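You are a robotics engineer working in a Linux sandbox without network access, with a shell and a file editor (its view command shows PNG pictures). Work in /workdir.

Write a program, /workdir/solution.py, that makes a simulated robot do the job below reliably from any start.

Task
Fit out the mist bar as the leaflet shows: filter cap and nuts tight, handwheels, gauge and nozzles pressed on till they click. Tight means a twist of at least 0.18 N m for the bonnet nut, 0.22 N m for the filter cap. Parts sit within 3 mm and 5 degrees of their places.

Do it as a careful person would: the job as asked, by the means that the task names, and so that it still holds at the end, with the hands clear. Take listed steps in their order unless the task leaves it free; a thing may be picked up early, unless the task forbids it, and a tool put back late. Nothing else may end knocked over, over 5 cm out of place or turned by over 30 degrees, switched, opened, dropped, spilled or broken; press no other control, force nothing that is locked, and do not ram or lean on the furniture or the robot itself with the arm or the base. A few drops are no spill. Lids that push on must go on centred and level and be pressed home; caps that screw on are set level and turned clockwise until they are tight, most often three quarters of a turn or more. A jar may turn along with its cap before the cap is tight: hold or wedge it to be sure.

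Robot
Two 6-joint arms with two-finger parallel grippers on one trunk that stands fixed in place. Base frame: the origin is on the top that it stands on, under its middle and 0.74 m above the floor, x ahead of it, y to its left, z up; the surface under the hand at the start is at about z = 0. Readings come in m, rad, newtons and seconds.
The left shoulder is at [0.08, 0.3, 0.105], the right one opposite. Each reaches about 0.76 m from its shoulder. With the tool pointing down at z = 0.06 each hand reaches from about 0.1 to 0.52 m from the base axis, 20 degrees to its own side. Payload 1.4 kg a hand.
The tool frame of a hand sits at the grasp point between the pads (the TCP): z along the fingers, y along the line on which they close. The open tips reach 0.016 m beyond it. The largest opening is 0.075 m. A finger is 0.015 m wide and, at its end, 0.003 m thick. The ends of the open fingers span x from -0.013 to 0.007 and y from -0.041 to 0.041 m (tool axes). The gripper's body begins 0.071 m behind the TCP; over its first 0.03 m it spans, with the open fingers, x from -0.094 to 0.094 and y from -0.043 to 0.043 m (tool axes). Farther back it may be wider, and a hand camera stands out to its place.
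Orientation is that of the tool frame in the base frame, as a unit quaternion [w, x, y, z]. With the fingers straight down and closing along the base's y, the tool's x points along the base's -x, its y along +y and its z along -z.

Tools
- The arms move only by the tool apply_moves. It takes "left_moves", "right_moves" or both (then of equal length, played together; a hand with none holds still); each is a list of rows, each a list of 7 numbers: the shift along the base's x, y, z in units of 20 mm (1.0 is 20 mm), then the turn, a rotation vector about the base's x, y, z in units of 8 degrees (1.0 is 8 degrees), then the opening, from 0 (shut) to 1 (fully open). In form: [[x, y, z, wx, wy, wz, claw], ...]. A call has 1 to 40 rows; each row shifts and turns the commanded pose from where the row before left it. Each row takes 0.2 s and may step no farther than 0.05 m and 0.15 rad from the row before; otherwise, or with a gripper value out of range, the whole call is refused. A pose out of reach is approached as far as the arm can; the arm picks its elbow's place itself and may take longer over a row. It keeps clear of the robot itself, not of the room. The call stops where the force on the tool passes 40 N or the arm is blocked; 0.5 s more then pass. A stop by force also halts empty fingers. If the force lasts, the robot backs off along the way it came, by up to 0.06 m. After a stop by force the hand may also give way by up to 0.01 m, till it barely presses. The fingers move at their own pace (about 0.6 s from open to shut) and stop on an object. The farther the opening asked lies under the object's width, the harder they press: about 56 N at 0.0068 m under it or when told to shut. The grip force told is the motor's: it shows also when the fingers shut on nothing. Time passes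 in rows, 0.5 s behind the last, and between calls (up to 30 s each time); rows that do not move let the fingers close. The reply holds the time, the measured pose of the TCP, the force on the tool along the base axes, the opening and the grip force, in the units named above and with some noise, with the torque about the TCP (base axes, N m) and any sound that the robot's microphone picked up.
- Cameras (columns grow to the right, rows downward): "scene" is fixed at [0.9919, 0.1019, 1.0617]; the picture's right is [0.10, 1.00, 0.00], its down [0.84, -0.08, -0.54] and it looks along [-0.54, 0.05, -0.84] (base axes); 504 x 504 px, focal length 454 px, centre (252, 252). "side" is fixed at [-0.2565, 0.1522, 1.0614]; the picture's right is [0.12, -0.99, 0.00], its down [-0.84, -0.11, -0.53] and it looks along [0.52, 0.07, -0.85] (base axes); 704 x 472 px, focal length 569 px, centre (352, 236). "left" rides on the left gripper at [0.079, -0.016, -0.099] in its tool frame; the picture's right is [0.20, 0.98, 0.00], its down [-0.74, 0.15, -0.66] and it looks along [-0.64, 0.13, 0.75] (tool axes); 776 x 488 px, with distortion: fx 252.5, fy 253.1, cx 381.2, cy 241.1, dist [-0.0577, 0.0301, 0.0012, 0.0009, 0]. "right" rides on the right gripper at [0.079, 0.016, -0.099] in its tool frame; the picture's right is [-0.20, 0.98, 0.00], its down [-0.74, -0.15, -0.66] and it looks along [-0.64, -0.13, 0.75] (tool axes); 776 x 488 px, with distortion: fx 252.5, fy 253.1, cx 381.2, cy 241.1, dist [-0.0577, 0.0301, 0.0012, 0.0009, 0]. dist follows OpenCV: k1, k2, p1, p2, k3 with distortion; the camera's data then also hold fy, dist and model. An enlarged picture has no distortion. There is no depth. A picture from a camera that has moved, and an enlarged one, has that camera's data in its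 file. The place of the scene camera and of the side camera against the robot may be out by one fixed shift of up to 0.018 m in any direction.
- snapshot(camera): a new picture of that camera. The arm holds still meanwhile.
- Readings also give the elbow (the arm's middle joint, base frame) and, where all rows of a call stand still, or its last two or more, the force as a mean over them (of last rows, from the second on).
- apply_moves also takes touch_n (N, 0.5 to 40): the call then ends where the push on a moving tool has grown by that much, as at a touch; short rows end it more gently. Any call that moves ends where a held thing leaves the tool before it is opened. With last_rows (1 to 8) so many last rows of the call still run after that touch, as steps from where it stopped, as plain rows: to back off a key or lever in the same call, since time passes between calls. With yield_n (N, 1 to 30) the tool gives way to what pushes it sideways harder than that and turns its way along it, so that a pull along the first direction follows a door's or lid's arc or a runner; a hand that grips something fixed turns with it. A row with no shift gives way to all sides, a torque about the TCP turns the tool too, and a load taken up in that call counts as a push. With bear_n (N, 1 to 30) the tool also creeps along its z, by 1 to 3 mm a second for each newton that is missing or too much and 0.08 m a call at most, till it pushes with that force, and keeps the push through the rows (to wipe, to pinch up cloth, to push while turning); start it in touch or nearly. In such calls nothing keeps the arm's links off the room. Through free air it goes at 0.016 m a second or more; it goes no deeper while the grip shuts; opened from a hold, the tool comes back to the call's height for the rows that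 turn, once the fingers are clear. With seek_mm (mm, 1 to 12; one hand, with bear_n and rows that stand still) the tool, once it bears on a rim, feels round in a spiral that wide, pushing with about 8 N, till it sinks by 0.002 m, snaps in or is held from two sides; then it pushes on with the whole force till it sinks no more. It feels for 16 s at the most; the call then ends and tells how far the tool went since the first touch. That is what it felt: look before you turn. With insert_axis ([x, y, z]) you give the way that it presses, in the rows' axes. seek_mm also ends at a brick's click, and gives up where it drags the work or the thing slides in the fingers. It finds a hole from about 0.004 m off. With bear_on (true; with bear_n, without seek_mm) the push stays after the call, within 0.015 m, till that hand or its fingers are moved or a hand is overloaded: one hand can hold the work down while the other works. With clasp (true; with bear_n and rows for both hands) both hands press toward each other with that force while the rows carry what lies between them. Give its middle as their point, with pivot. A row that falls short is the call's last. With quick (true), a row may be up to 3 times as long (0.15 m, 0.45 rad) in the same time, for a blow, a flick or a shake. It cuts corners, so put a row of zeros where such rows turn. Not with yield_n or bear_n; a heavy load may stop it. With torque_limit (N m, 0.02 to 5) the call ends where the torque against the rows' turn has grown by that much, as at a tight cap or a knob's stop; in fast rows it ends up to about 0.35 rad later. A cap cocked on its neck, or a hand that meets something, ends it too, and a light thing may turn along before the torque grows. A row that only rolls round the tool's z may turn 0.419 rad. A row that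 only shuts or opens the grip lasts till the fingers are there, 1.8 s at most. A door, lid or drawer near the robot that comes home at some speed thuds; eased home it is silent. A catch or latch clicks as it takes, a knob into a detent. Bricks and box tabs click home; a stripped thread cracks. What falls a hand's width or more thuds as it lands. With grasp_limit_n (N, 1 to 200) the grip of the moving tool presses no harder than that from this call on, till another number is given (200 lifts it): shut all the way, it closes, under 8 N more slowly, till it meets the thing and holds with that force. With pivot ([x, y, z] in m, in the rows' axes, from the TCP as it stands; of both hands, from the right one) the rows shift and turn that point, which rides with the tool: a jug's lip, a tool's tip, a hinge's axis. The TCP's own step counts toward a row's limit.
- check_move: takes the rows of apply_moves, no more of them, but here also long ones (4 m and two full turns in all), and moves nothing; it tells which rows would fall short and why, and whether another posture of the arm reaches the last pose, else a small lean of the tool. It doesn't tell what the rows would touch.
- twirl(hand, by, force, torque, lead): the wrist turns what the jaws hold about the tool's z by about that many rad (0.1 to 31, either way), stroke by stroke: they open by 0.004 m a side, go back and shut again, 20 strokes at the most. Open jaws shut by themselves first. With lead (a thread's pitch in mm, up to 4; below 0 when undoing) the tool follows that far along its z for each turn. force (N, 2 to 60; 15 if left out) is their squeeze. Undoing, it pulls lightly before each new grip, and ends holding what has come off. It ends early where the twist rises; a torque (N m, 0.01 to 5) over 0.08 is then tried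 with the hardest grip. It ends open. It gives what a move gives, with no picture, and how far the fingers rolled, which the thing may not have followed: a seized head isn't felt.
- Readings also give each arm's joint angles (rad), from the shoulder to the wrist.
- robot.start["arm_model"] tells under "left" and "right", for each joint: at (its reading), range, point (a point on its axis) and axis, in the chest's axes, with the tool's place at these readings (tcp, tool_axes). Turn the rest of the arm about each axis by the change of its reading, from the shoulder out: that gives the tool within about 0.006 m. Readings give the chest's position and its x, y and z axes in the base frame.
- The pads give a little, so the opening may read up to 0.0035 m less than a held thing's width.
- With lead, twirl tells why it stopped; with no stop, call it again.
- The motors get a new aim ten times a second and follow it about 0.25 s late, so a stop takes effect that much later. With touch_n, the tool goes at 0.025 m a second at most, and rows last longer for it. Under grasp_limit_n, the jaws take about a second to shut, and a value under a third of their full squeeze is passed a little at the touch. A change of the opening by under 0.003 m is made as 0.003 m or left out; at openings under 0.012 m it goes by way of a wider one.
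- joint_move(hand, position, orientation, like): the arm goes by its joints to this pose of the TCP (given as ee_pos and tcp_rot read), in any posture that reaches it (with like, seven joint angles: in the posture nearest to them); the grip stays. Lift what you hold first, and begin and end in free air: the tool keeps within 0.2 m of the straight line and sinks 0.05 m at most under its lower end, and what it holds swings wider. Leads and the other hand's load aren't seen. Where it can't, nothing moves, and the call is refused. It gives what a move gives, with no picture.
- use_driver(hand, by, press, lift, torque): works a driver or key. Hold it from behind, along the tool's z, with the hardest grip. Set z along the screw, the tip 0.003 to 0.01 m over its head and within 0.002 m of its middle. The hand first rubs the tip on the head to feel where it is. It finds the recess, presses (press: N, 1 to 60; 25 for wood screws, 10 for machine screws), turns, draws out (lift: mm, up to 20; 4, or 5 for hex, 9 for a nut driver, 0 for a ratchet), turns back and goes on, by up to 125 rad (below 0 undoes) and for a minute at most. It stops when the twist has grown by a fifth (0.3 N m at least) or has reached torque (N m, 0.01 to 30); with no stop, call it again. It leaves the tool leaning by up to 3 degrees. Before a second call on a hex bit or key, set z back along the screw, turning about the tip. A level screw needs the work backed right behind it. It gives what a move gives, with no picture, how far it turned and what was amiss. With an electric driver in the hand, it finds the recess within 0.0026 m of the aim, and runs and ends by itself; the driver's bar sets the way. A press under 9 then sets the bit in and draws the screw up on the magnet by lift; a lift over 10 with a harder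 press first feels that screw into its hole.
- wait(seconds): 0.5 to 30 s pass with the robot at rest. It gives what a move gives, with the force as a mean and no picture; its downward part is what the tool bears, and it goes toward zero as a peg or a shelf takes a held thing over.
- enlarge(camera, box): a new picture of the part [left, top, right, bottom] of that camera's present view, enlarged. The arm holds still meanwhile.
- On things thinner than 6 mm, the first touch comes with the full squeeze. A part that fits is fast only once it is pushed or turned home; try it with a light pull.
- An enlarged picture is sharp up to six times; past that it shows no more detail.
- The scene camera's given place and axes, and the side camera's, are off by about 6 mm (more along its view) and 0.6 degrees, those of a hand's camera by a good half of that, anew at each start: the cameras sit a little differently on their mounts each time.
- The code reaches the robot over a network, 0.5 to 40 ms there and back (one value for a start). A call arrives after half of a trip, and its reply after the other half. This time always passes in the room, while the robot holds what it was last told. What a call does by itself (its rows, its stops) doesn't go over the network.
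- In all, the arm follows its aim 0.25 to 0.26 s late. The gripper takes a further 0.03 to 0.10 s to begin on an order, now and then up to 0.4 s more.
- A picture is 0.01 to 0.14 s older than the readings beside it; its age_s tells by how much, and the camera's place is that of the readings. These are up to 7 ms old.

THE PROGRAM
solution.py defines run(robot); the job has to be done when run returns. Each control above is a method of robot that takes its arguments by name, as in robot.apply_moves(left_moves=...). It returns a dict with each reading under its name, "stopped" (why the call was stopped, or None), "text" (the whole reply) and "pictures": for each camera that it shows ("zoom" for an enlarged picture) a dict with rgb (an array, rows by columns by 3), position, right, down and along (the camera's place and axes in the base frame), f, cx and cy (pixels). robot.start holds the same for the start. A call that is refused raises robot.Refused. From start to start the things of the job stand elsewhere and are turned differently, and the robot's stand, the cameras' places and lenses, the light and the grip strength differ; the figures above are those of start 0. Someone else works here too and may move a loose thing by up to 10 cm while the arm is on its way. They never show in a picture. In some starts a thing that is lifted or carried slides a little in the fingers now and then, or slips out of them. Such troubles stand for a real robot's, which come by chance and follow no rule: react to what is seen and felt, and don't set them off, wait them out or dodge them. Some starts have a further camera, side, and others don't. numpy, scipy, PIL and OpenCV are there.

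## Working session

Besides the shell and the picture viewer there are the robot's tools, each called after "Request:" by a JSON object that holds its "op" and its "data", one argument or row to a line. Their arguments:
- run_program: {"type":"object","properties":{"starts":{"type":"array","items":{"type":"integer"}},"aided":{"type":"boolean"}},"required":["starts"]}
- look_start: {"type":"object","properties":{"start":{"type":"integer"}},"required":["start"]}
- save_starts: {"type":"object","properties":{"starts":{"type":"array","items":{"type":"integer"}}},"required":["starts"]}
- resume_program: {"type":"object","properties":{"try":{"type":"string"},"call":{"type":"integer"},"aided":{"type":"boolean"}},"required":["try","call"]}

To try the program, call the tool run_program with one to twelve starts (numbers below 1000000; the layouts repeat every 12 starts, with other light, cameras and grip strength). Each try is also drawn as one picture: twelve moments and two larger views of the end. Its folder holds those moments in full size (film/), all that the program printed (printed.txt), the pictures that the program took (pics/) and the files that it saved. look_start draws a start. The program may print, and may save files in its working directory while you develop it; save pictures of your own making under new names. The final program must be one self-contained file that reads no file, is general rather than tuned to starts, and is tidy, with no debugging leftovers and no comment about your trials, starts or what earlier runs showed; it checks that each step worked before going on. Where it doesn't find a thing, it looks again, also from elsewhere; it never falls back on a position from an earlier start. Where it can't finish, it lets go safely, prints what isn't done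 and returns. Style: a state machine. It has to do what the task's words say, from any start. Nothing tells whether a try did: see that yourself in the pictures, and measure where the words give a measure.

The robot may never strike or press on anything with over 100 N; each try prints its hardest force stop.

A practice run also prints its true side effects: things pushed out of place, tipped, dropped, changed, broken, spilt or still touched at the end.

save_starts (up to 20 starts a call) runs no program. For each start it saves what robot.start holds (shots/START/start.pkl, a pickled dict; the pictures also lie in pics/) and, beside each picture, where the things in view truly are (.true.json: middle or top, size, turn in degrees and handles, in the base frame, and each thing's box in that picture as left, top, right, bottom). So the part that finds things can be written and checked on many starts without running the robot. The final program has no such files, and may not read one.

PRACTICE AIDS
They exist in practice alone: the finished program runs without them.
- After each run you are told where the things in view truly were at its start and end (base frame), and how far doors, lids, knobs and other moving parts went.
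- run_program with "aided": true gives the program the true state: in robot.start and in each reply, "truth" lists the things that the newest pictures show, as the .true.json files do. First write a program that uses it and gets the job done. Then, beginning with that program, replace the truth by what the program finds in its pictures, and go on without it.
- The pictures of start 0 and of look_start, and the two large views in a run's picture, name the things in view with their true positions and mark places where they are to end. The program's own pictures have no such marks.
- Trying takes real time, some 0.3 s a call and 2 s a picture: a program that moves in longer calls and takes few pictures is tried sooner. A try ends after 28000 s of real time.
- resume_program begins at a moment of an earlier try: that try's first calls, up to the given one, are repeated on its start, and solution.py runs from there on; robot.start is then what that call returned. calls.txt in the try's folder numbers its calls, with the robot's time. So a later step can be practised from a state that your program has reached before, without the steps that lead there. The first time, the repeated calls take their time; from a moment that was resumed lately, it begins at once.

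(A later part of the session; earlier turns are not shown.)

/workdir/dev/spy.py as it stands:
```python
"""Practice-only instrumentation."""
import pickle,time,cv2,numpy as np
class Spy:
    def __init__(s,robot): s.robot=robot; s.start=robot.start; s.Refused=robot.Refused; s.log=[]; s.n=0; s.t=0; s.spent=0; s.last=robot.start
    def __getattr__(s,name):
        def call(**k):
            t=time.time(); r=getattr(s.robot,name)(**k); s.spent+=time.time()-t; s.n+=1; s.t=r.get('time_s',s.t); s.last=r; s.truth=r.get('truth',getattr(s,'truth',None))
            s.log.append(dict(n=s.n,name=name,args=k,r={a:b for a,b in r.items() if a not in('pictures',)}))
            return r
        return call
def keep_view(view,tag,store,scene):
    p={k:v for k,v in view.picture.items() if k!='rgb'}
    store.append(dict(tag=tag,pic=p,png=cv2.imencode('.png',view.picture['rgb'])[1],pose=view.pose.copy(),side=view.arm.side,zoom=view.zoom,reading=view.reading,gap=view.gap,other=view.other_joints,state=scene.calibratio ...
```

```bash
cd /workdir && sed -i 's/s.spent=0; s.last=robot.start/s.spent=0; s.last=robot.start; s.truth=None/' dev/spy.py && sed -n 2300,2370p solution.py
```

```text
                if Room(scene, arm).permits((arm.line_to(self.tool), SLOW)):
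                    return self.reach_ring if thing.kind is RING else self.reach
                break
            if not (self.hover(arm, arm.raised(wanted, RISE)) if off > 0.01 else arm.go(arm.raised(wanted, RISE), rest=3)):
                break
        arm.failures.append((planned, 8))
        return self.choose

    def look_back(self):
        """Looks round for a part that isn't where it was."""
        scene, arm, thing = self.scene, self.move.arm, self.move.thing
        thing.blur, thing.sightings, thing.absences = 0.01, 0, thing.absences + 1
        scene.notice(scene.look(arm))
        if thing in scene.loose and thing.absences > 2:
            scene.loose.remove(thing)
        scene.miss(thing.middle)
        self.survey.look_further(np.array([thing.middle]))
        return self.choose

    def reach(self):
        """Brings the open fingers down round the part, the last bit by feel. A hand that is rolled over a lying part
        comes to stand on its lower finger, and gets further down as the fingers narrow."""
        move = self.move
        arm, lying, width = move.arm, move.thing.lying, move.pick.grasps.width[move.grasp]
        goal = carry(self.tool, TIP) - (4 if move.pick.grasps.endwise else 1.5 * lying) * MM * UP
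        if arm.solve(self.tool)[0][2] < STRETCHED and not lying:
            there = arm.creep(TIP, goal)
        else:
            above, near = arm.raised(self.tool, 0.8 * RISE), arm.raised(self.tool, arm.doubt_in_height(self.tool))
            arm.follow((arm.line_to(above), 0.012), (arm.line_to(near, above), 0.008))
            high = np.inf
            for _ in range(4):
                if high < 0.01 and lying and abs(self.tool[2, 1]) > 0.15:
                    arm.grip(max((arm.opening + width) / 2, width + 6 * MM))
                arm.nudge(TIP, goal, 1.2 * MM)
                arm.dip(TIP, carry(arm.pose, TIP)[2] - goal[2])
                high = carry(arm.pose, TIP)[2] - goal[2]
                if high < 3.5 * MM:
                    break
            there = high < 8 * MM
        return self.grasp if there else self.missed

    def reach_ring(self):
        """Brings one fingertip down inside the ring and one outside it, till they stand on what it lies on."""
        scene, move = self.scene, self.move
        arm, ring = move.arm, move.thing
        for aside in np.array([0.6, -0.4, 1.6]) * MM:
            arm.go(arm.raised(self.tool, 0.019 if move.pick.skew else 0.0095), 0.01, rest=3)
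            before, view = carry(self.slip, ring.middle), scene.look(arm, ring.middle, 0.045, slip=self.slip)
            scene.find_again(view, ring)
            self.slip, middle = view.slip, carry(view.slip, ring.middle)
            self.tool = shifted(self.tool, middle - before)
            out = unit((carry(self.tool, CORNER) - middle) * [1, 1, 0])
            ground = carry(self.tool, CORNER) + aside * out
            arm.nudge(CORNER, ground + 4.5 * MM * UP, 0.4 * MM)
            arm.dip(CORNER, carry(arm.pose, CORNER)[2] - ground[2] + 3 * MM)
            if carry(arm.pose, CORNER)[2] < ground[2] + 3.3 * MM:
                return self.grasp
        return self.missed

    def grasp(self):
        """Shuts the fingers, lifts the part and checks that it has come along."""
        scene, move = self.scene, self.move
        arm, thing, grasps, tool = move.arm, move.thing, move.pick.grasps, move.arm.pose
        arm.grip(0, grasp_limit_n=30 if grasps.endwise else SQUEEZE.get(thing.kind, 55))
        width = grasps.width[move.grasp]
        if not -min(4 * MM, 0.4 * width) < arm.gap + 1.2 * MM - width < min(4 * MM, 0.4 * width) + 0.025 * abs(move.pick.skew):
            return self.missed
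        planned, pinch = grasps.in_tool[move.grasp], grasps.pinch[move.grasp] * UP
        seen = planned if move.pick.skew else inverse(tool) @ self.slip @ levelled(thing.pose)
        place = carry(seen, pinch) * [1, 0, 1] + carry(planned, pinch) * [0, 1, 0]
```

Request:
{"op": "run_program", "data": {
  "starts": [84,85,86,87,88,89,90,91,92,93,94,95]
}}

```text
start 84: the program ran to its end; ended at 2606 s after 1344 calls; force stops 0; side effects: none; picture: runs/057_start84/film.png
truly, at the start (base frame, m): valve cartridge middle [0.51, 0.036, 0.029], turned -9.0 degrees; valve cartridge middle [0.272, 0.087, 0.029], turned 44.0 degrees; valve cartridge middle [0.351, -0.147, 0.029], turned -65.0 degrees; valve cartridge middle [0.368, -0.069, 0.029], turned 32.0 degrees; filter screen middle [0.367, 0.513, 0.031], turned -134.0 degrees; sealing ring middle [0.75, 0.312, 0.031], turned -146.0 degrees; bonnet nut middle [0.292, 0.164, 0.008], turned -31.0 degrees; red handwheel middle [0.285, 0.283, 0.008], turned 165.0 degrees; blue mist nozzle middle [0.189, 0.042, 0.009], turned 128.0 degrees; bonnet nut middle [0.221, 0.127, 0.008], turned 142.0 degrees; red handwheel middle [0.522, 0.398, 0.008], turned 20.0 degrees; orange mist nozzle middle [0.415, -0.02, 0.009], turned -139.0 degrees; bonnet nut middle [0.155, -0.032, 0.008], turned -79.0 degrees; red handwheel middle [0.428, 0.277, 0.008], turned 141.0 degrees; orange mist nozzle middle [0.22, -0.012, 0.009], turned -20.0 degrees; bonnet nut middle [0.136, 0.209, 0.008], turned 161.0 degrees
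truly, at the end (base frame, m): valve cartridge middle [0.318, 0.035, 0.07], turned -30.0 degrees; valve cartridge middle [0.417, 0.134, 0.069], turned 4.0 degrees; filter screen middle [0.563, 0.279, 0.071], turned -148.0 degrees; sealing ring middle [0.561, 0.28, 0.069], turned -87.0 degrees; bonnet nut middle [0.467, 0.184, 0.065], turned -77.0 degrees; red handwheel middle [0.417, 0.134, 0.096], turned -84.0 degrees; blue mist nozzle middle [0.514, 0.137, 0.075], turned 58.0 degrees; bonnet nut middle [0.417, 0.134, 0.065], turned -105.0 degrees; red handwheel middle [0.318, 0.035, 0.096], turned 100.0 degrees; orange mist nozzle middle [0.414, 0.038, 0.075], turned 174.0 degrees; bonnet nut middle [0.368, 0.085, 0.065], turned -104.0 degrees; red handwheel middle [0.467, 0.184, 0.096], turned -129.0 degrees; orange mist nozzle middle [0.465, 0.088, 0.075], turned 169.0 degrees; bonnet nut middle [0.318, 0.035, 0.065], turned 178.0 degrees; red handwheel middle [0.368, 0.085, 0.096], turned -5.0 degrees; blue mist nozzle middle [0.363, -0.39, 0.009], turned -179.0 degrees
Not done: blue nozzle

start 85: the program ran to its end; ended at 2203 s after 1202 calls; force stops 0; side effects: none; picture: runs/057_start85/film.png
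truly, at the start (base frame, m): valve cartridge middle [0.2, -0.006, 0.029], turned -45.0 degrees; valve cartridge middle [0.048, 0.174, 0.029], turned 9.0 degrees; valve cartridge middle [0.561, -0.036, 0.029], turned 59.0 degrees; valve cartridge middle [0.462, 0.116, 0.029], turned 135.0 degrees; filter screen middle [0.453, 0.348, 0.031], turned -111.0 degrees; sealing ring middle [0.364, 0.656, 0.031], turned -108.0 degrees; bonnet nut middle [0.107, 0.502, 0.008], turned -53.0 degrees; red handwheel middle [0.152, 0.436, 0.008], turned -156.0 degrees; blue mist nozzle middle [0.432, 0.266, 0.009], turned 8.0 degrees; bonnet nut middle [0.154, 0.345, 0.008], turned 50.0 degrees; red handwheel middle [0.433, 0.192, 0.008], turned 68.0 degrees; orange mist nozzle middle [0.349, -0.174, 0.009], turned -1.0 degrees; bonnet nut middle [0.19, 0.06, 0.008], turned -3.0 degrees; red handwheel middle [0.143, 0.269, 0.008], turned 159.0 degrees; orange mist nozzle middle [0.485, -0.005, 0.009], turned -147.0 degrees; bonnet nut middle [0.219, 0.204, 0.008], turned -130.0 degrees
truly, at the end (base frame, m): valve cartridge middle [0.3, 0.15, 0.07], turned 15.0 degrees; valve cartridge middle [0.048, 0.174, 0.029], turned 9.0 degrees; valve cartridge middle [0.3, 0.36, 0.069], turned 136.0 degrees; valve cartridge middle [0.3, 0.221, 0.069], turned 124.0 degrees; filter screen middle [0.301, 0.495, 0.071], turned 168.0 degrees; sealing ring middle [0.299, 0.495, 0.069], turned -21.0 degrees; bonnet nut middle [0.3, 0.22, 0.065], turned -142.0 degrees; red handwheel middle [0.3, 0.221, 0.096], turned 174.0 degrees; blue mist nozzle middle [0.366, 0.36, 0.075], turned 48.0 degrees; bonnet nut middle [0.154, 0.345, 0.008], turned 50.0 degrees; red handwheel middle [0.3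, 0.36, 0.096], turned -123.0 degrees; orange mist nozzle middle [0.366, 0.219, 0.075], turned 132.0 degrees; bonnet nut middle [0.3, 0.36, 0.065], turned 168.0 degrees; red handwheel middle [0.143, 0.269, 0.008], turned 159.0 degrees; orange mist nozzle middle [0.366, 0.29, 0.075], turned 103.0 degrees; bonnet nut middle [0.3, 0.15, 0.065], turned 38.0 degrees
Not done: cartridge, bonnet nut, handwheel

start 86: the program ran to its end; ended at 2681 s after 1487 calls; force stops 0; side effects: none; picture: runs/057_start86/film.png
truly, at the start (base frame, m): valve cartridge middle [0.284, 0.063, 0.029], turned -126.0 degrees; valve cartridge middle [0.319, 0.256, 0.029], turned 96.0 degrees; valve cartridge middle [0.162, 0.28, 0.029], turned -30.0 degrees; valve cartridge middle [0.335, -0.136, 0.029], turned 169.0 degrees; filter screen middle [0.408, 0.315, 0.031], turned 56.0 degrees; sealing ring middle [0.799, 0.322, 0.031], turned -110.0 degrees; bonnet nut middle [0.478, 0.099, 0.008], turned 24.0 degrees; red handwheel middle [0.223, 0.31, 0.008], turned -119.0 degrees; blue mist nozzle middle [0.208, 0.2, 0.009], turned -161.0 degrees; bonnet nut middle [0.339, 0.377, 0.008], turned 104.0 degrees; red handwheel middle [0.526, 0.422, 0.008], turned 2.0 degrees; orange mist nozzle middle [0.138, 0.074, 0.009], turned -78.0 degrees; bonnet nut middle [0.133, 0.228, 0.008], turned -44.0 degrees; red handwheel middle [0.441, 0.507, 0.008], turned -172.0 degrees; orange mist nozzle middle [0.236, 0.094, 0.009], turned 88.0 degrees; bonnet nut middle [0.316, -0.247, 0.008], turned 138.0 degrees
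truly, at the end (base frame, m): valve cartridge middle [0.417, 0.205, 0.069], turned -27.0 degrees; valve cartridge middle [0.467, 0.255, 0.069], turned 75.0 degrees; valve cartridge middle [0.318, 0.106, 0.069], turned -171.0 degrees; valve cartridge middle [0.368, 0.156, 0.069], turned -131.0 degrees; filter screen middle [0.562, 0.349, 0.072], turned 16.0 degrees; sealing ring middle [0.561, 0.356, 0.092], turned 173.0 degrees; bonnet nut middle [0.417, 0.205, 0.065], turned 168.0 degrees; red handwheel middle [0.417, 0.205, 0.096], turned 60.0 degrees; blue mist nozzle middle [0.365, 0.06, 0.075], turned 160.0 degrees; bonnet nut middle [0.467, 0.255, 0.065], turned 57.0 degrees; red handwheel middle [0.368, 0.156, 0.096], turned 152.0 degrees; orange mist nozzle middle [0.415, 0.109, 0.075], turned 110.0 degrees; bonnet nut middle [0.368, 0.156, 0.065], turned 10.0 degrees; red handwheel middle [0.467, 0.255, 0.096], turned -152.0 degrees; orange mist nozzle middle [0.464, 0.159, 0.075], turned 10.0 degrees; bonnet nut middle [0.318, 0.106, 0.065], turned -107.0 degrees
Not done: sealing ring, filter cap

start 87: the program ran to its end; ended at 2530 s after 1348 calls; force stops 0; side effects: none; picture: runs/057_start87/film.png
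truly, at the start (base frame, m): valve cartridge middle [0.494, -0.529, 0.029], turned 173.0 degrees; valve cartridge middle [0.34, -0.651, 0.029], turned 0.0 degrees; valve cartridge middle [0.314, -0.561, 0.029], turned -149.0 degrees; valve cartridge middle [0.25, -0.559, 0.029], turned -121.0 degrees; filter screen middle [0.571, -0.01, 0.031], turned 50.0 degrees; sealing ring middle [0.433, -0.03, 0.031], turned -88.0 degrees; bonnet nut middle [0.348, -0.049, 0.008], turned -43.0 degrees; red handwheel middle [0.11, -0.456, 0.008], turned 112.0 degrees; blue mist nozzle middle [0.278, -0.413, 0.014], turned -180.0 degrees; bonnet nut middle [0.122, -0.169, 0.008], turned -6.0 degrees; red handwheel middle [0.148, -0.039, 0.008], turned -177.0 degrees; orange mist nozzle middle [0.467, -0.401, 0.009], turned 25.0 degrees; bonnet nut middle [0.274, -0.634, 0.008], turned 93.0 degrees; red handwheel middle [0.242, -0.271, 0.008], turned 74.0 degrees; orange mist nozzle middle [0.133, -0.583, 0.009], turned -20.0 degrees; bonnet nut middle [0.566, -0.681, 0.008], turned -5.0 degrees
truly, at the end (base frame, m): valve cartridge middle [0.35, -0.29, 0.069], turned 92.0 degrees; valve cartridge middle [0.35, -0.36, 0.069], turned -11.0 degrees; valve cartridge middle [0.35, -0.43, 0.069], turned -40.0 degrees; valve cartridge middle [0.349, -0.5, 0.069], turned -82.0 degrees; filter screen middle [0.35, -0.156, 0.071], turned 49.0 degrees; sealing ring middle [0.35, -0.154, 0.069], turned -62.0 degrees; bonnet nut middle [0.35, -0.5, 0.065], turned 40.0 degrees; red handwheel middle [0.35, -0.36, 0.096], turned -108.0 degrees; blue mist nozzle middle [0.416, -0.5, 0.075], turned 87.0 degrees; bonnet nut middle [0.35, -0.36, 0.065], turned -53.0 degrees; red handwheel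 middle [0.35, -0.29, 0.096], turned 133.0 degrees; orange mist nozzle middle [0.416, -0.36, 0.075], turned -46.0 degrees; bonnet nut middle [0.35, -0.43, 0.065], turned 116.0 degrees; red handwheel middle [0.349, -0.5, 0.096], turned -165.0 degrees; orange mist nozzle middle [0.417, -0.43, 0.075], turned -148.0 degrees; bonnet nut middle [0.35, -0.29, 0.065], turned 96.0 degrees
All parts are fitted.

start 88: the program ran to its end; ended at 2401 s after 1294 calls; force stops 0; side effects: none; picture: runs/057_start88/film.png
truly, at the start (base frame, m): valve cartridge middle [0.202, -0.336, 0.029], turned 117.0 degrees; valve cartridge middle [0.501, -0.397, 0.029], turned -178.0 degrees; valve cartridge middle [0.535, -0.657, 0.029], turned 101.0 degrees; valve cartridge middle [0.301, -0.402, 0.029], turned 169.0 degrees; filter screen middle [0.413, 0.181, 0.031], turned 62.0 degrees; sealing ring middle [0.489, 0.089, 0.031], turned -86.0 degrees; bonnet nut middle [0.143, -0.137, 0.008], turned 55.0 degrees; red handwheel middle [0.393, 0.063, 0.008], turned -86.0 degrees; blue mist nozzle middle [0.506, -0.546, 0.009], turned -3.0 degrees; bonnet nut middle [0.494, -0.301, 0.008], turned 102.0 degrees; red handwheel middle [0.252, -0.146, 0.008], turned -125.0 degrees; orange mist nozzle middle [0.546, -0.707, 0.009], turned 1.0 degrees; bonnet nut middle [0.126, -0.425, 0.008], turned -139.0 degrees; red handwheel middle [0.135, 0.032, 0.008], turned 37.0 degrees; orange mist nozzle middle [0.546, -0.538, 0.009], turned 85.0 degrees; bonnet nut middle [0.266, -0.531, 0.008], turned -1.0 degrees
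truly, at the end (base frame, m): valve cartridge middle [0.35, -0.4, 0.069], turned -93.0 degrees; valve cartridge middle [0.35, -0.26, 0.069], turned -99.0 degrees; valve cartridge middle [0.35, -0.329, 0.069], turned -121.0 degrees; valve cartridge middle [0.35, -0.19, 0.069], turned 72.0 degrees; filter screen middle [0.351, -0.056, 0.071], turned 72.0 degrees; sealing ring middle [0.349, -0.056, 0.069], turned -154.0 degrees; bonnet nut middle [0.35, -0.26, 0.065], turned 63.0 degrees; red handwheel middle [0.35, -0.4, 0.096], turned -165.0 degrees; blue mist nozzle middle [0.416, -0.19, 0.075], turned -46.0 degrees; bonnet nut middle [0.35, -0.4, 0.065], turned 74.0 degrees; red handwheel middle [0.35, -0.329, 0.096], turned 156.0 degrees; orange mist nozzle middle [0.416, -0.26, 0.076], turned 51.0 degrees; bonnet nut middle [0.35, -0.33, 0.065], turned -68.0 degrees; red handwheel middle [0.35, -0.19, 0.096], turned 98.0 degrees; orange mist nozzle middle [0.417, -0.33, 0.075], turned -138.0 degrees; bonnet nut middle [0.35, -0.19, 0.065], turned -132.0 degrees
All parts are fitted.

start 89: the program ran to its end; ended at 2575 s after 1390 calls; force stops 0; side effects: none; picture: runs/057_start89/film.png
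truly, at the start (base frame, m): valve cartridge middle [0.827, -0.26, 0.029], turned -66.0 degrees; valve cartridge middle [0.784, -0.233, 0.029], turned -40.0 degrees; valve cartridge middle [0.622, -0.259, 0.029], turned 180.0 degrees; valve cartridge middle [0.58, -0.438, 0.029], turned -50.0 degrees; filter screen middle [0.364, 0.257, 0.031], turned 72.0 degrees; sealing ring middle [0.175, 0.059, 0.031], turned -45.0 degrees; bonnet nut middle [0.31, -0.515, 0.008], turned 113.0 degrees; red handwheel middle [0.204, -0.199, 0.008], turned 28.0 degrees; blue mist nozzle middle [0.397, -0.565, 0.009], turned -48.0 degrees; bonnet nut middle [0.364, -0.368, 0.008], turned 94.0 degrees; red handwheel middle [0.341, -0.277, 0.008], turned -55.0 degrees; orange mist nozzle middle [0.75, -0.285, 0.009], turned -4.0 degrees; bonnet nut middle [0.405, -0.311, 0.008], turned 47.0 degrees; red handwheel middle [0.261, -0.239, 0.008], turned -106.0 degrees; orange mist nozzle middle [0.652, -0.519, 0.009], turned 55.0 degrees; bonnet nut middle [0.42, -0.471, 0.008], turned 13.0 degrees
truly, at the end (base frame, m): valve cartridge middle [0.382, -0.17, 0.069], turned 41.0 degrees; valve cartridge middle [0.431, -0.219, 0.069], turned -22.0 degrees; valve cartridge middle [0.481, -0.269, 0.069], turned 159.0 degrees; valve cartridge middle [0.53, -0.318, 0.069], turned -60.0 degrees; filter screen middle [0.287, -0.075, 0.071], turned -89.0 degrees; sealing ring middle [0.287, -0.073, 0.069], turned 4.0 degrees; bonnet nut middle [0.431, -0.219, 0.065], turned -153.0 degrees; red handwheel middle [0.431, -0.219, 0.096], turned -82.0 degrees; blue mist nozzle middle [0.429, -0.122, 0.075], turned -110.0 degrees; bonnet nut middle [0.53, -0.318, 0.065], turned 86.0 degrees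; red handwheel middle [0.53, -0.318, 0.096], turned -55.0 degrees; orange mist nozzle middle [0.528, -0.222, 0.075], turned -136.0 degrees; bonnet nut middle [0.382, -0.17, 0.065], turned -79.0 degrees; red handwheel middle [0.481, -0.269, 0.096], turned -46.0 degrees; orange mist nozzle middle [0.478, -0.172, 0.075], turned -133.0 degrees; bonnet nut middle [0.481, -0.269, 0.065], turned 64.0 degrees
All parts are fitted.

start 90: the program ran to its end; ended at 2408 s after 1258 calls; force stops 0; side effects: none; picture: runs/057_start90/film.png
truly, at the start (base frame, m): valve cartridge middle [0.599, -0.626, 0.029], turned -43.0 degrees; valve cartridge middle [0.284, -0.382, 0.029], turned -150.0 degrees; valve cartridge middle [0.33, -0.638, 0.029], turned 156.0 degrees; valve cartridge middle [0.484, -0.582, 0.029], turned -95.0 degrees; filter screen middle [0.513, -0.147, 0.031], turned -178.0 degrees; sealing ring middle [0.459, 0.061, 0.031], turned -103.0 degrees; bonnet nut middle [0.256, -0.275, 0.008], turned 88.0 degrees; red handwheel middle [0.143, -0.08, 0.008], turned -80.0 degrees; blue mist nozzle middle [0.139, -0.43, 0.009], turned -106.0 degrees; bonnet nut middle [0.204, -0.087, 0.008], turned -101.0 degrees; red handwheel middle [0.261, -0.189, 0.008], turned 118.0 degrees; orange mist nozzle middle [0.577, -0.509, 0.009], turned 42.0 degrees; bonnet nut middle [0.257, -0.462, 0.008], turned 171.0 degrees; red handwheel middle [0.184, -0.204, 0.008], turned -121.0 degrees; orange mist nozzle middle [0.463, -0.364, 0.009], turned -81.0 degrees; bonnet nut middle [0.214, -0.549, 0.008], turned -21.0 degrees
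truly, at the end (base frame, m): valve cartridge middle [0.35, -0.33, 0.069], turned -3.0 degrees; valve cartridge middle [0.35, -0.19, 0.069], turned -71.0 degrees; valve cartridge middle [0.35, -0.4, 0.069], turned 5.0 degrees; valve cartridge middle [0.35, -0.26, 0.069], turned -27.0 degrees; filter screen middle [0.349, -0.054, 0.071], turned -177.0 degrees; sealing ring middle [0.351, -0.055, 0.069], turned -42.0 degrees; bonnet nut middle [0.35, -0.4, 0.065], turned -102.0 degrees; red handwheel middle [0.35, -0.33, 0.096], turned -19.0 degrees; blue mist nozzle middle [0.416, -0.189, 0.075], turned -79.0 degrees; bonnet nut middle [0.35, -0.19, 0.065], turned 48.0 degrees; red handwheel middle [0.35, -0.4, 0.096], turned 28.0 degrees; orange mist nozzle middle [0.416, -0.26, 0.075], turned -79.0 degrees; bonnet nut middle [0.35, -0.26, 0.065], turned -52.0 degrees; red handwheel middle [0.35, -0.26, 0.096], turned -81.0 degrees; orange mist nozzle middle [0.416, -0.33, 0.075], turned 175.0 degrees; bonnet nut middle [0.35, -0.33, 0.065], turned 83.0 degrees
All parts are fitted.

start 91: the program ran to its end; ended at 2736 s after 1496 calls; force stops 0; side effects: none; picture: runs/057_start91/film.png
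truly, at the start (base frame, m): valve cartridge middle [0.101, -0.128, 0.029], turned -15.0 degrees; valve cartridge middle [0.154, 0.329, 0.029], turned 69.0 degrees; valve cartridge middle [0.193, -0.214, 0.029], turned -123.0 degrees; valve cartridge middle [0.071, 0.05, 0.029], turned 124.0 degrees; filter screen middle [0.618, 0.424, 0.031], turned -125.0 degrees; sealing ring middle [0.759, 0.355, 0.031], turned -121.0 degrees; bonnet nut middle [0.29, 0.309, 0.008], turned -180.0 degrees; red handwheel middle [0.377, 0.292, 0.008], turned -45.0 degrees; blue mist nozzle middle [0.262, 0.088, 0.009], turned -128.0 degrees; bonnet nut middle [0.367, 0.387, 0.008], turned 121.0 degrees; red handwheel middle [0.485, 0.459, 0.008], turned -150.0 degrees; orange mist nozzle middle [0.386, -0.136, 0.009], turned 38.0 degrees; bonnet nut middle [0.163, 0.17, 0.008], turned 61.0 degrees; red handwheel middle [0.418, 0.344, 0.008], turned -175.0 degrees; orange mist nozzle middle [0.327, -0.131, 0.009], turned -177.0 degrees; bonnet nut middle [0.165, 0.253, 0.008], turned 30.0 degrees
truly, at the end (base frame, m): valve cartridge middle [0.466, 0.255, 0.069], turned 84.0 degrees; valve cartridge middle [0.417, 0.205, 0.069], turned -103.0 degrees; valve cartridge middle [0.318, 0.106, 0.069], turned 177.0 degrees; valve cartridge middle [0.368, 0.156, 0.069], turned -176.0 degrees; filter screen middle [0.562, 0.349, 0.072], turned -155.0 degrees; sealing ring middle [0.562, 0.349, 0.069], turned 171.0 degrees; bonnet nut middle [0.467, 0.255, 0.065], turned -164.0 degrees; red handwheel middle [0.466, 0.255, 0.096], turned -135.0 degrees; blue mist nozzle middle [0.365, 0.06, 0.075], turned -170.0 degrees; bonnet nut middle [0.318, 0.106, 0.065], turned 55.0 degrees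; red handwheel middle [0.368, 0.156, 0.096], turned 30.0 degrees; orange mist nozzle middle [0.415, 0.109, 0.075], turned -33.0 degrees; bonnet nut middle [0.417, 0.205, 0.065], turned 86.0 degrees; red handwheel middle [0.417, 0.205, 0.096], turned 54.0 degrees; orange mist nozzle middle [0.464, 0.159, 0.075], turned -119.0 degrees; bonnet nut middle [0.368, 0.156, 0.065], turned 73.0 degrees
All parts are fitted.

start 92: the program ran to its end; ended at 2708 s after 1501 calls; force stops 0; side effects: none; picture: runs/057_start92/film.png
truly, at the start (base frame, m): valve cartridge middle [0.222, -0.463, 0.029], turned 147.0 degrees; valve cartridge middle [0.096, -0.535, 0.029], turned 169.0 degrees; valve cartridge middle [0.26, -0.598, 0.029], turned -17.0 degrees; valve cartridge middle [0.444, -0.808, 0.029], turned 102.0 degrees; filter screen middle [0.472, -0.162, 0.031], turned 75.0 degrees; sealing ring middle [0.424, -0.023, 0.031], turned -98.0 degrees; bonnet nut middle [0.273, -0.335, 0.008], turned -163.0 degrees; red handwheel middle [0.15, 0.012, 0.008], turned 20.0 degrees; blue mist nozzle middle [0.478, -0.469, 0.009], turned -60.0 degrees; bonnet nut middle [0.177, -0.358, 0.008], turned -7.0 degrees; red handwheel middle [0.487, -0.244, 0.008], turned 141.0 degrees; orange mist nozzle middle [0.495, -0.737, 0.009], turned -95.0 degrees; bonnet nut middle [0.568, -0.614, 0.008], turned -163.0 degrees; red handwheel middle [0.298, 0.086, 0.008], turned 86.0 degrees; orange mist nozzle middle [0.584, -0.718, 0.009], turned 173.0 degrees; bonnet nut middle [0.167, -0.58, 0.008], turned 122.0 degrees
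truly, at the end (base frame, m): valve cartridge middle [0.35, -0.5, 0.069], turned -44.0 degrees; valve cartridge middle [0.35, -0.36, 0.069], turned -70.0 degrees; valve cartridge middle [0.35, -0.43, 0.07], turned 152.0 degrees; valve cartridge middle [0.35, -0.29, 0.069], turned 171.0 degrees; filter screen middle [0.349, -0.156, 0.071], turned 5.0 degrees; sealing ring middle [0.351, -0.154, 0.069], turned -129.0 degrees; bonnet nut middle [0.35, -0.36, 0.065], turned 159.0 degrees; red handwheel middle [0.35, -0.43, 0.096], turned 50.0 degrees; blue mist nozzle middle [0.416, -0.29, 0.075], turned 130.0 degrees; bonnet nut middle [0.35, -0.5, 0.065], turned 127.0 degrees; red handwheel middle [0.35, -0.36, 0.096], turned 101.0 degrees; orange mist nozzle middle [0.416, -0.43, 0.075], turned -32.0 degrees; bonnet nut middle [0.35, -0.29, 0.065], turned -92.0 degrees; red handwheel middle [0.35, -0.5, 0.096], turned -165.0 degrees; orange mist nozzle middle [0.416, -0.36, 0.075], turned 128.0 degrees; bonnet nut middle [0.35, -0.43, 0.065], turned -111.0 degrees
All parts are fitted.

start 93: the program ran to its end; ended at 2546 s after 1385 calls; force stops 0; side effects: none; picture: runs/057_start93/film.png
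truly, at the start (base frame, m): valve cartridge middle [0.384, -0.153, 0.029], turned -43.0 degrees; valve cartridge middle [0.394, 0.234, 0.029], turned 125.0 degrees; valve cartridge middle [0.082, 0.158, 0.029], turned -159.0 degrees; valve cartridge middle [0.365, -0.301, 0.029], turned 148.0 degrees; filter screen middle [0.558, 0.094, 0.031], turned 51.0 degrees; sealing ring middle [0.798, 0.234, 0.031], turned -120.0 degrees; bonnet nut middle [0.518, 0.035, 0.008], turned -80.0 degrees; red handwheel middle [0.476, 0.441, 0.008], turned -150.0 degrees; blue mist nozzle middle [0.408, -0.029, 0.009], turned -63.0 degrees; bonnet nut middle [0.417, 0.299, 0.008], turned 157.0 degrees; red handwheel middle [0.348, 0.345, 0.008], turned 79.0 degrees; orange mist nozzle middle [0.148, 0.053, 0.009], turned 142.0 degrees; bonnet nut middle [0.212, 0.102, 0.008], turned -9.0 degrees; red handwheel middle [0.324, 0.17, 0.008], turned -31.0 degrees; orange mist nozzle middle [0.231, 0.018, 0.04], turned 116.0 degrees; bonnet nut middle [0.314, 0.277, 0.008], turned 45.0 degrees
truly, at the end (base frame, m): valve cartridge middle [0.318, 0.035, 0.069], turned 16.0 degrees; valve cartridge middle [0.466, 0.184, 0.069], turned 173.0 degrees; valve cartridge middle [0.417, 0.134, 0.069], turned -31.0 degrees; valve cartridge middle [0.368, 0.085, 0.069], turned 118.0 degrees; filter screen middle [0.563, 0.279, 0.071], turned 41.0 degrees; sealing ring middle [0.562, 0.28, 0.069], turned 168.0 degrees; bonnet nut middle [0.318, 0.035, 0.065], turned -88.0 degrees; red handwheel middle [0.368, 0.085, 0.096], turned 149.0 degrees; blue mist nozzle middle [0.366, -0.011, 0.075], turned 140.0 degrees; bonnet nut middle [0.417, 0.134, 0.065], turned -131.0 degrees; red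 handwheel middle [0.417, 0.134, 0.096], turned -161.0 degrees; orange mist nozzle middle [0.415, 0.038, 0.075], turned -80.0 degrees; bonnet nut middle [0.368, 0.085, 0.065], turned 44.0 degrees; red handwheel middle [0.466, 0.184, 0.096], turned 39.0 degrees; orange mist nozzle middle [0.464, 0.088, 0.075], turned 105.0 degrees; bonnet nut middle [0.467, 0.184, 0.065], turned -40.0 degrees
All parts are fitted.

start 94: the simulator could not run this start; take another

start 95: the program ran to its end; ended at 2792 s after 1475 calls; force stops 0; side effects: none; picture: runs/057_start95/film.png
truly, at the start (base frame, m): valve cartridge middle [0.347, -0.313, 0.029], turned 34.0 degrees; valve cartridge middle [0.522, -0.421, 0.029], turned 149.0 degrees; valve cartridge middle [0.802, -0.44, 0.029], turned -35.0 degrees; valve cartridge middle [0.682, -0.376, 0.029], turned 36.0 degrees; filter screen middle [0.234, 0.168, 0.031], turned -73.0 degrees; sealing ring middle [0.186, 0.042, 0.031], turned -46.0 degrees; bonnet nut middle [0.294, -0.46, 0.008], turned 163.0 degrees; red handwheel middle [0.182, -0.299, 0.008], turned -64.0 degrees; blue mist nozzle middle [0.543, -0.333, 0.009], turned -66.0 degrees; bonnet nut middle [0.314, -0.543, 0.008], turned 20.0 degrees; red handwheel middle [0.207, -0.211, 0.008], turned 20.0 degrees; orange mist nozzle middle [0.66, -0.264, 0.009], turned -159.0 degrees; bonnet nut middle [0.297, -0.354, 0.008], turned -164.0 degrees; red handwheel middle [-0.068, -0.072, 0.008], turned -148.0 degrees; orange mist nozzle middle [0.442, -0.403, 0.009], turned -78.0 degrees; bonnet nut middle [0.463, -0.161, 0.008], turned 66.0 degrees
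truly, at the end (base frame, m): valve cartridge middle [0.46, -0.318, 0.069], turned 143.0 degrees; valve cartridge middle [0.41, -0.269, 0.069], turned 158.0 degrees; valve cartridge middle [0.311, -0.17, 0.069], turned 14.0 degrees; valve cartridge middle [0.361, -0.219, 0.069], turned 115.0 degrees; filter screen middle [0.215, -0.073, 0.071], turned 177.0 degrees; sealing ring middle [0.216, -0.075, 0.069], turned -62.0 degrees; bonnet nut middle [0.46, -0.318, 0.065], turned -88.0 degrees; red handwheel middle [0.41, -0.269, 0.096], turned 78.0 degrees; blue mist nozzle middle [0.357, -0.123, 0.075], turned 153.0 degrees; bonnet nut middle [0.41, -0.269, 0.065], turned 87.0 degrees; red handwheel middle [0.46, -0.318, 0.096], turned -51.0 degrees; orange mist nozzle middle [0.408, -0.173, 0.075], turned 174.0 degrees; bonnet nut middle [0.361, -0.219, 0.065], turned -168.0 degrees; red handwheel middle [0.361, -0.219, 0.096], turned 79.0 degrees; orange mist nozzle middle [0.457, -0.222, 0.075], turned 157.0 degrees; bonnet nut middle [0.311, -0.17, 0.065], turned 48.0 degrees
Not done: gauge
```

```bash
cd /workdir; ls runs/057_start84 runs/057_start84/film; ls runs/057_start84/pics | wc -l; cat runs/057_start84/printed.txt; tail -30 runs/057_start84/calls.txt | cut -c1-200
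```

```text
runs/057_start84:
calls.txt
film
film.png
pics
printed.txt
solution.py

runs/057_start84/film:
00_0s.png
01_66s.png
02_152s.png
03_255s.png
04_389s.png
05_595s.png
06_911s.png
07_1184s.png
08_1470s.png
09_1725s.png
10_2125s.png
11_2606s.png
410
Not done: blue nozzle
1315 2544.8 s enlarge
1316 2545.2 s enlarge
1317 2549.0 s apply_moves
1318 2549.0 s enlarge
1319 2549.7 s enlarge
1320 2553.8 s apply_moves
1321 2553.8 s enlarge
1322 2560.9 s apply_moves
1323 2560.9 s enlarge
1324 2562.0 s check_move
1325 2566.9 s apply_moves
1326 2566.9 s enlarge
1327 2571.2 s apply_moves
1328 2571.2 s enlarge
1329 2571.6 s enlarge
1330 2578.5 s apply_moves
1331 2578.5 s enlarge
1332 2578.7 s enlarge
1333 2579.0 s enlarge
1334 2583.5 s apply_moves
1335 2583.5 s enlarge
1336 2588.7 s apply_moves
1337 2588.8 s enlarge
1338 2588.8 s enlarge
1339 2589.6 s enlarge
1340 2593.1 s apply_moves
1341 2593.1 s enlarge
1342 2593.8 s enlarge
1343 2601.1 s apply_moves
1344 2605.9 s apply_moves
```

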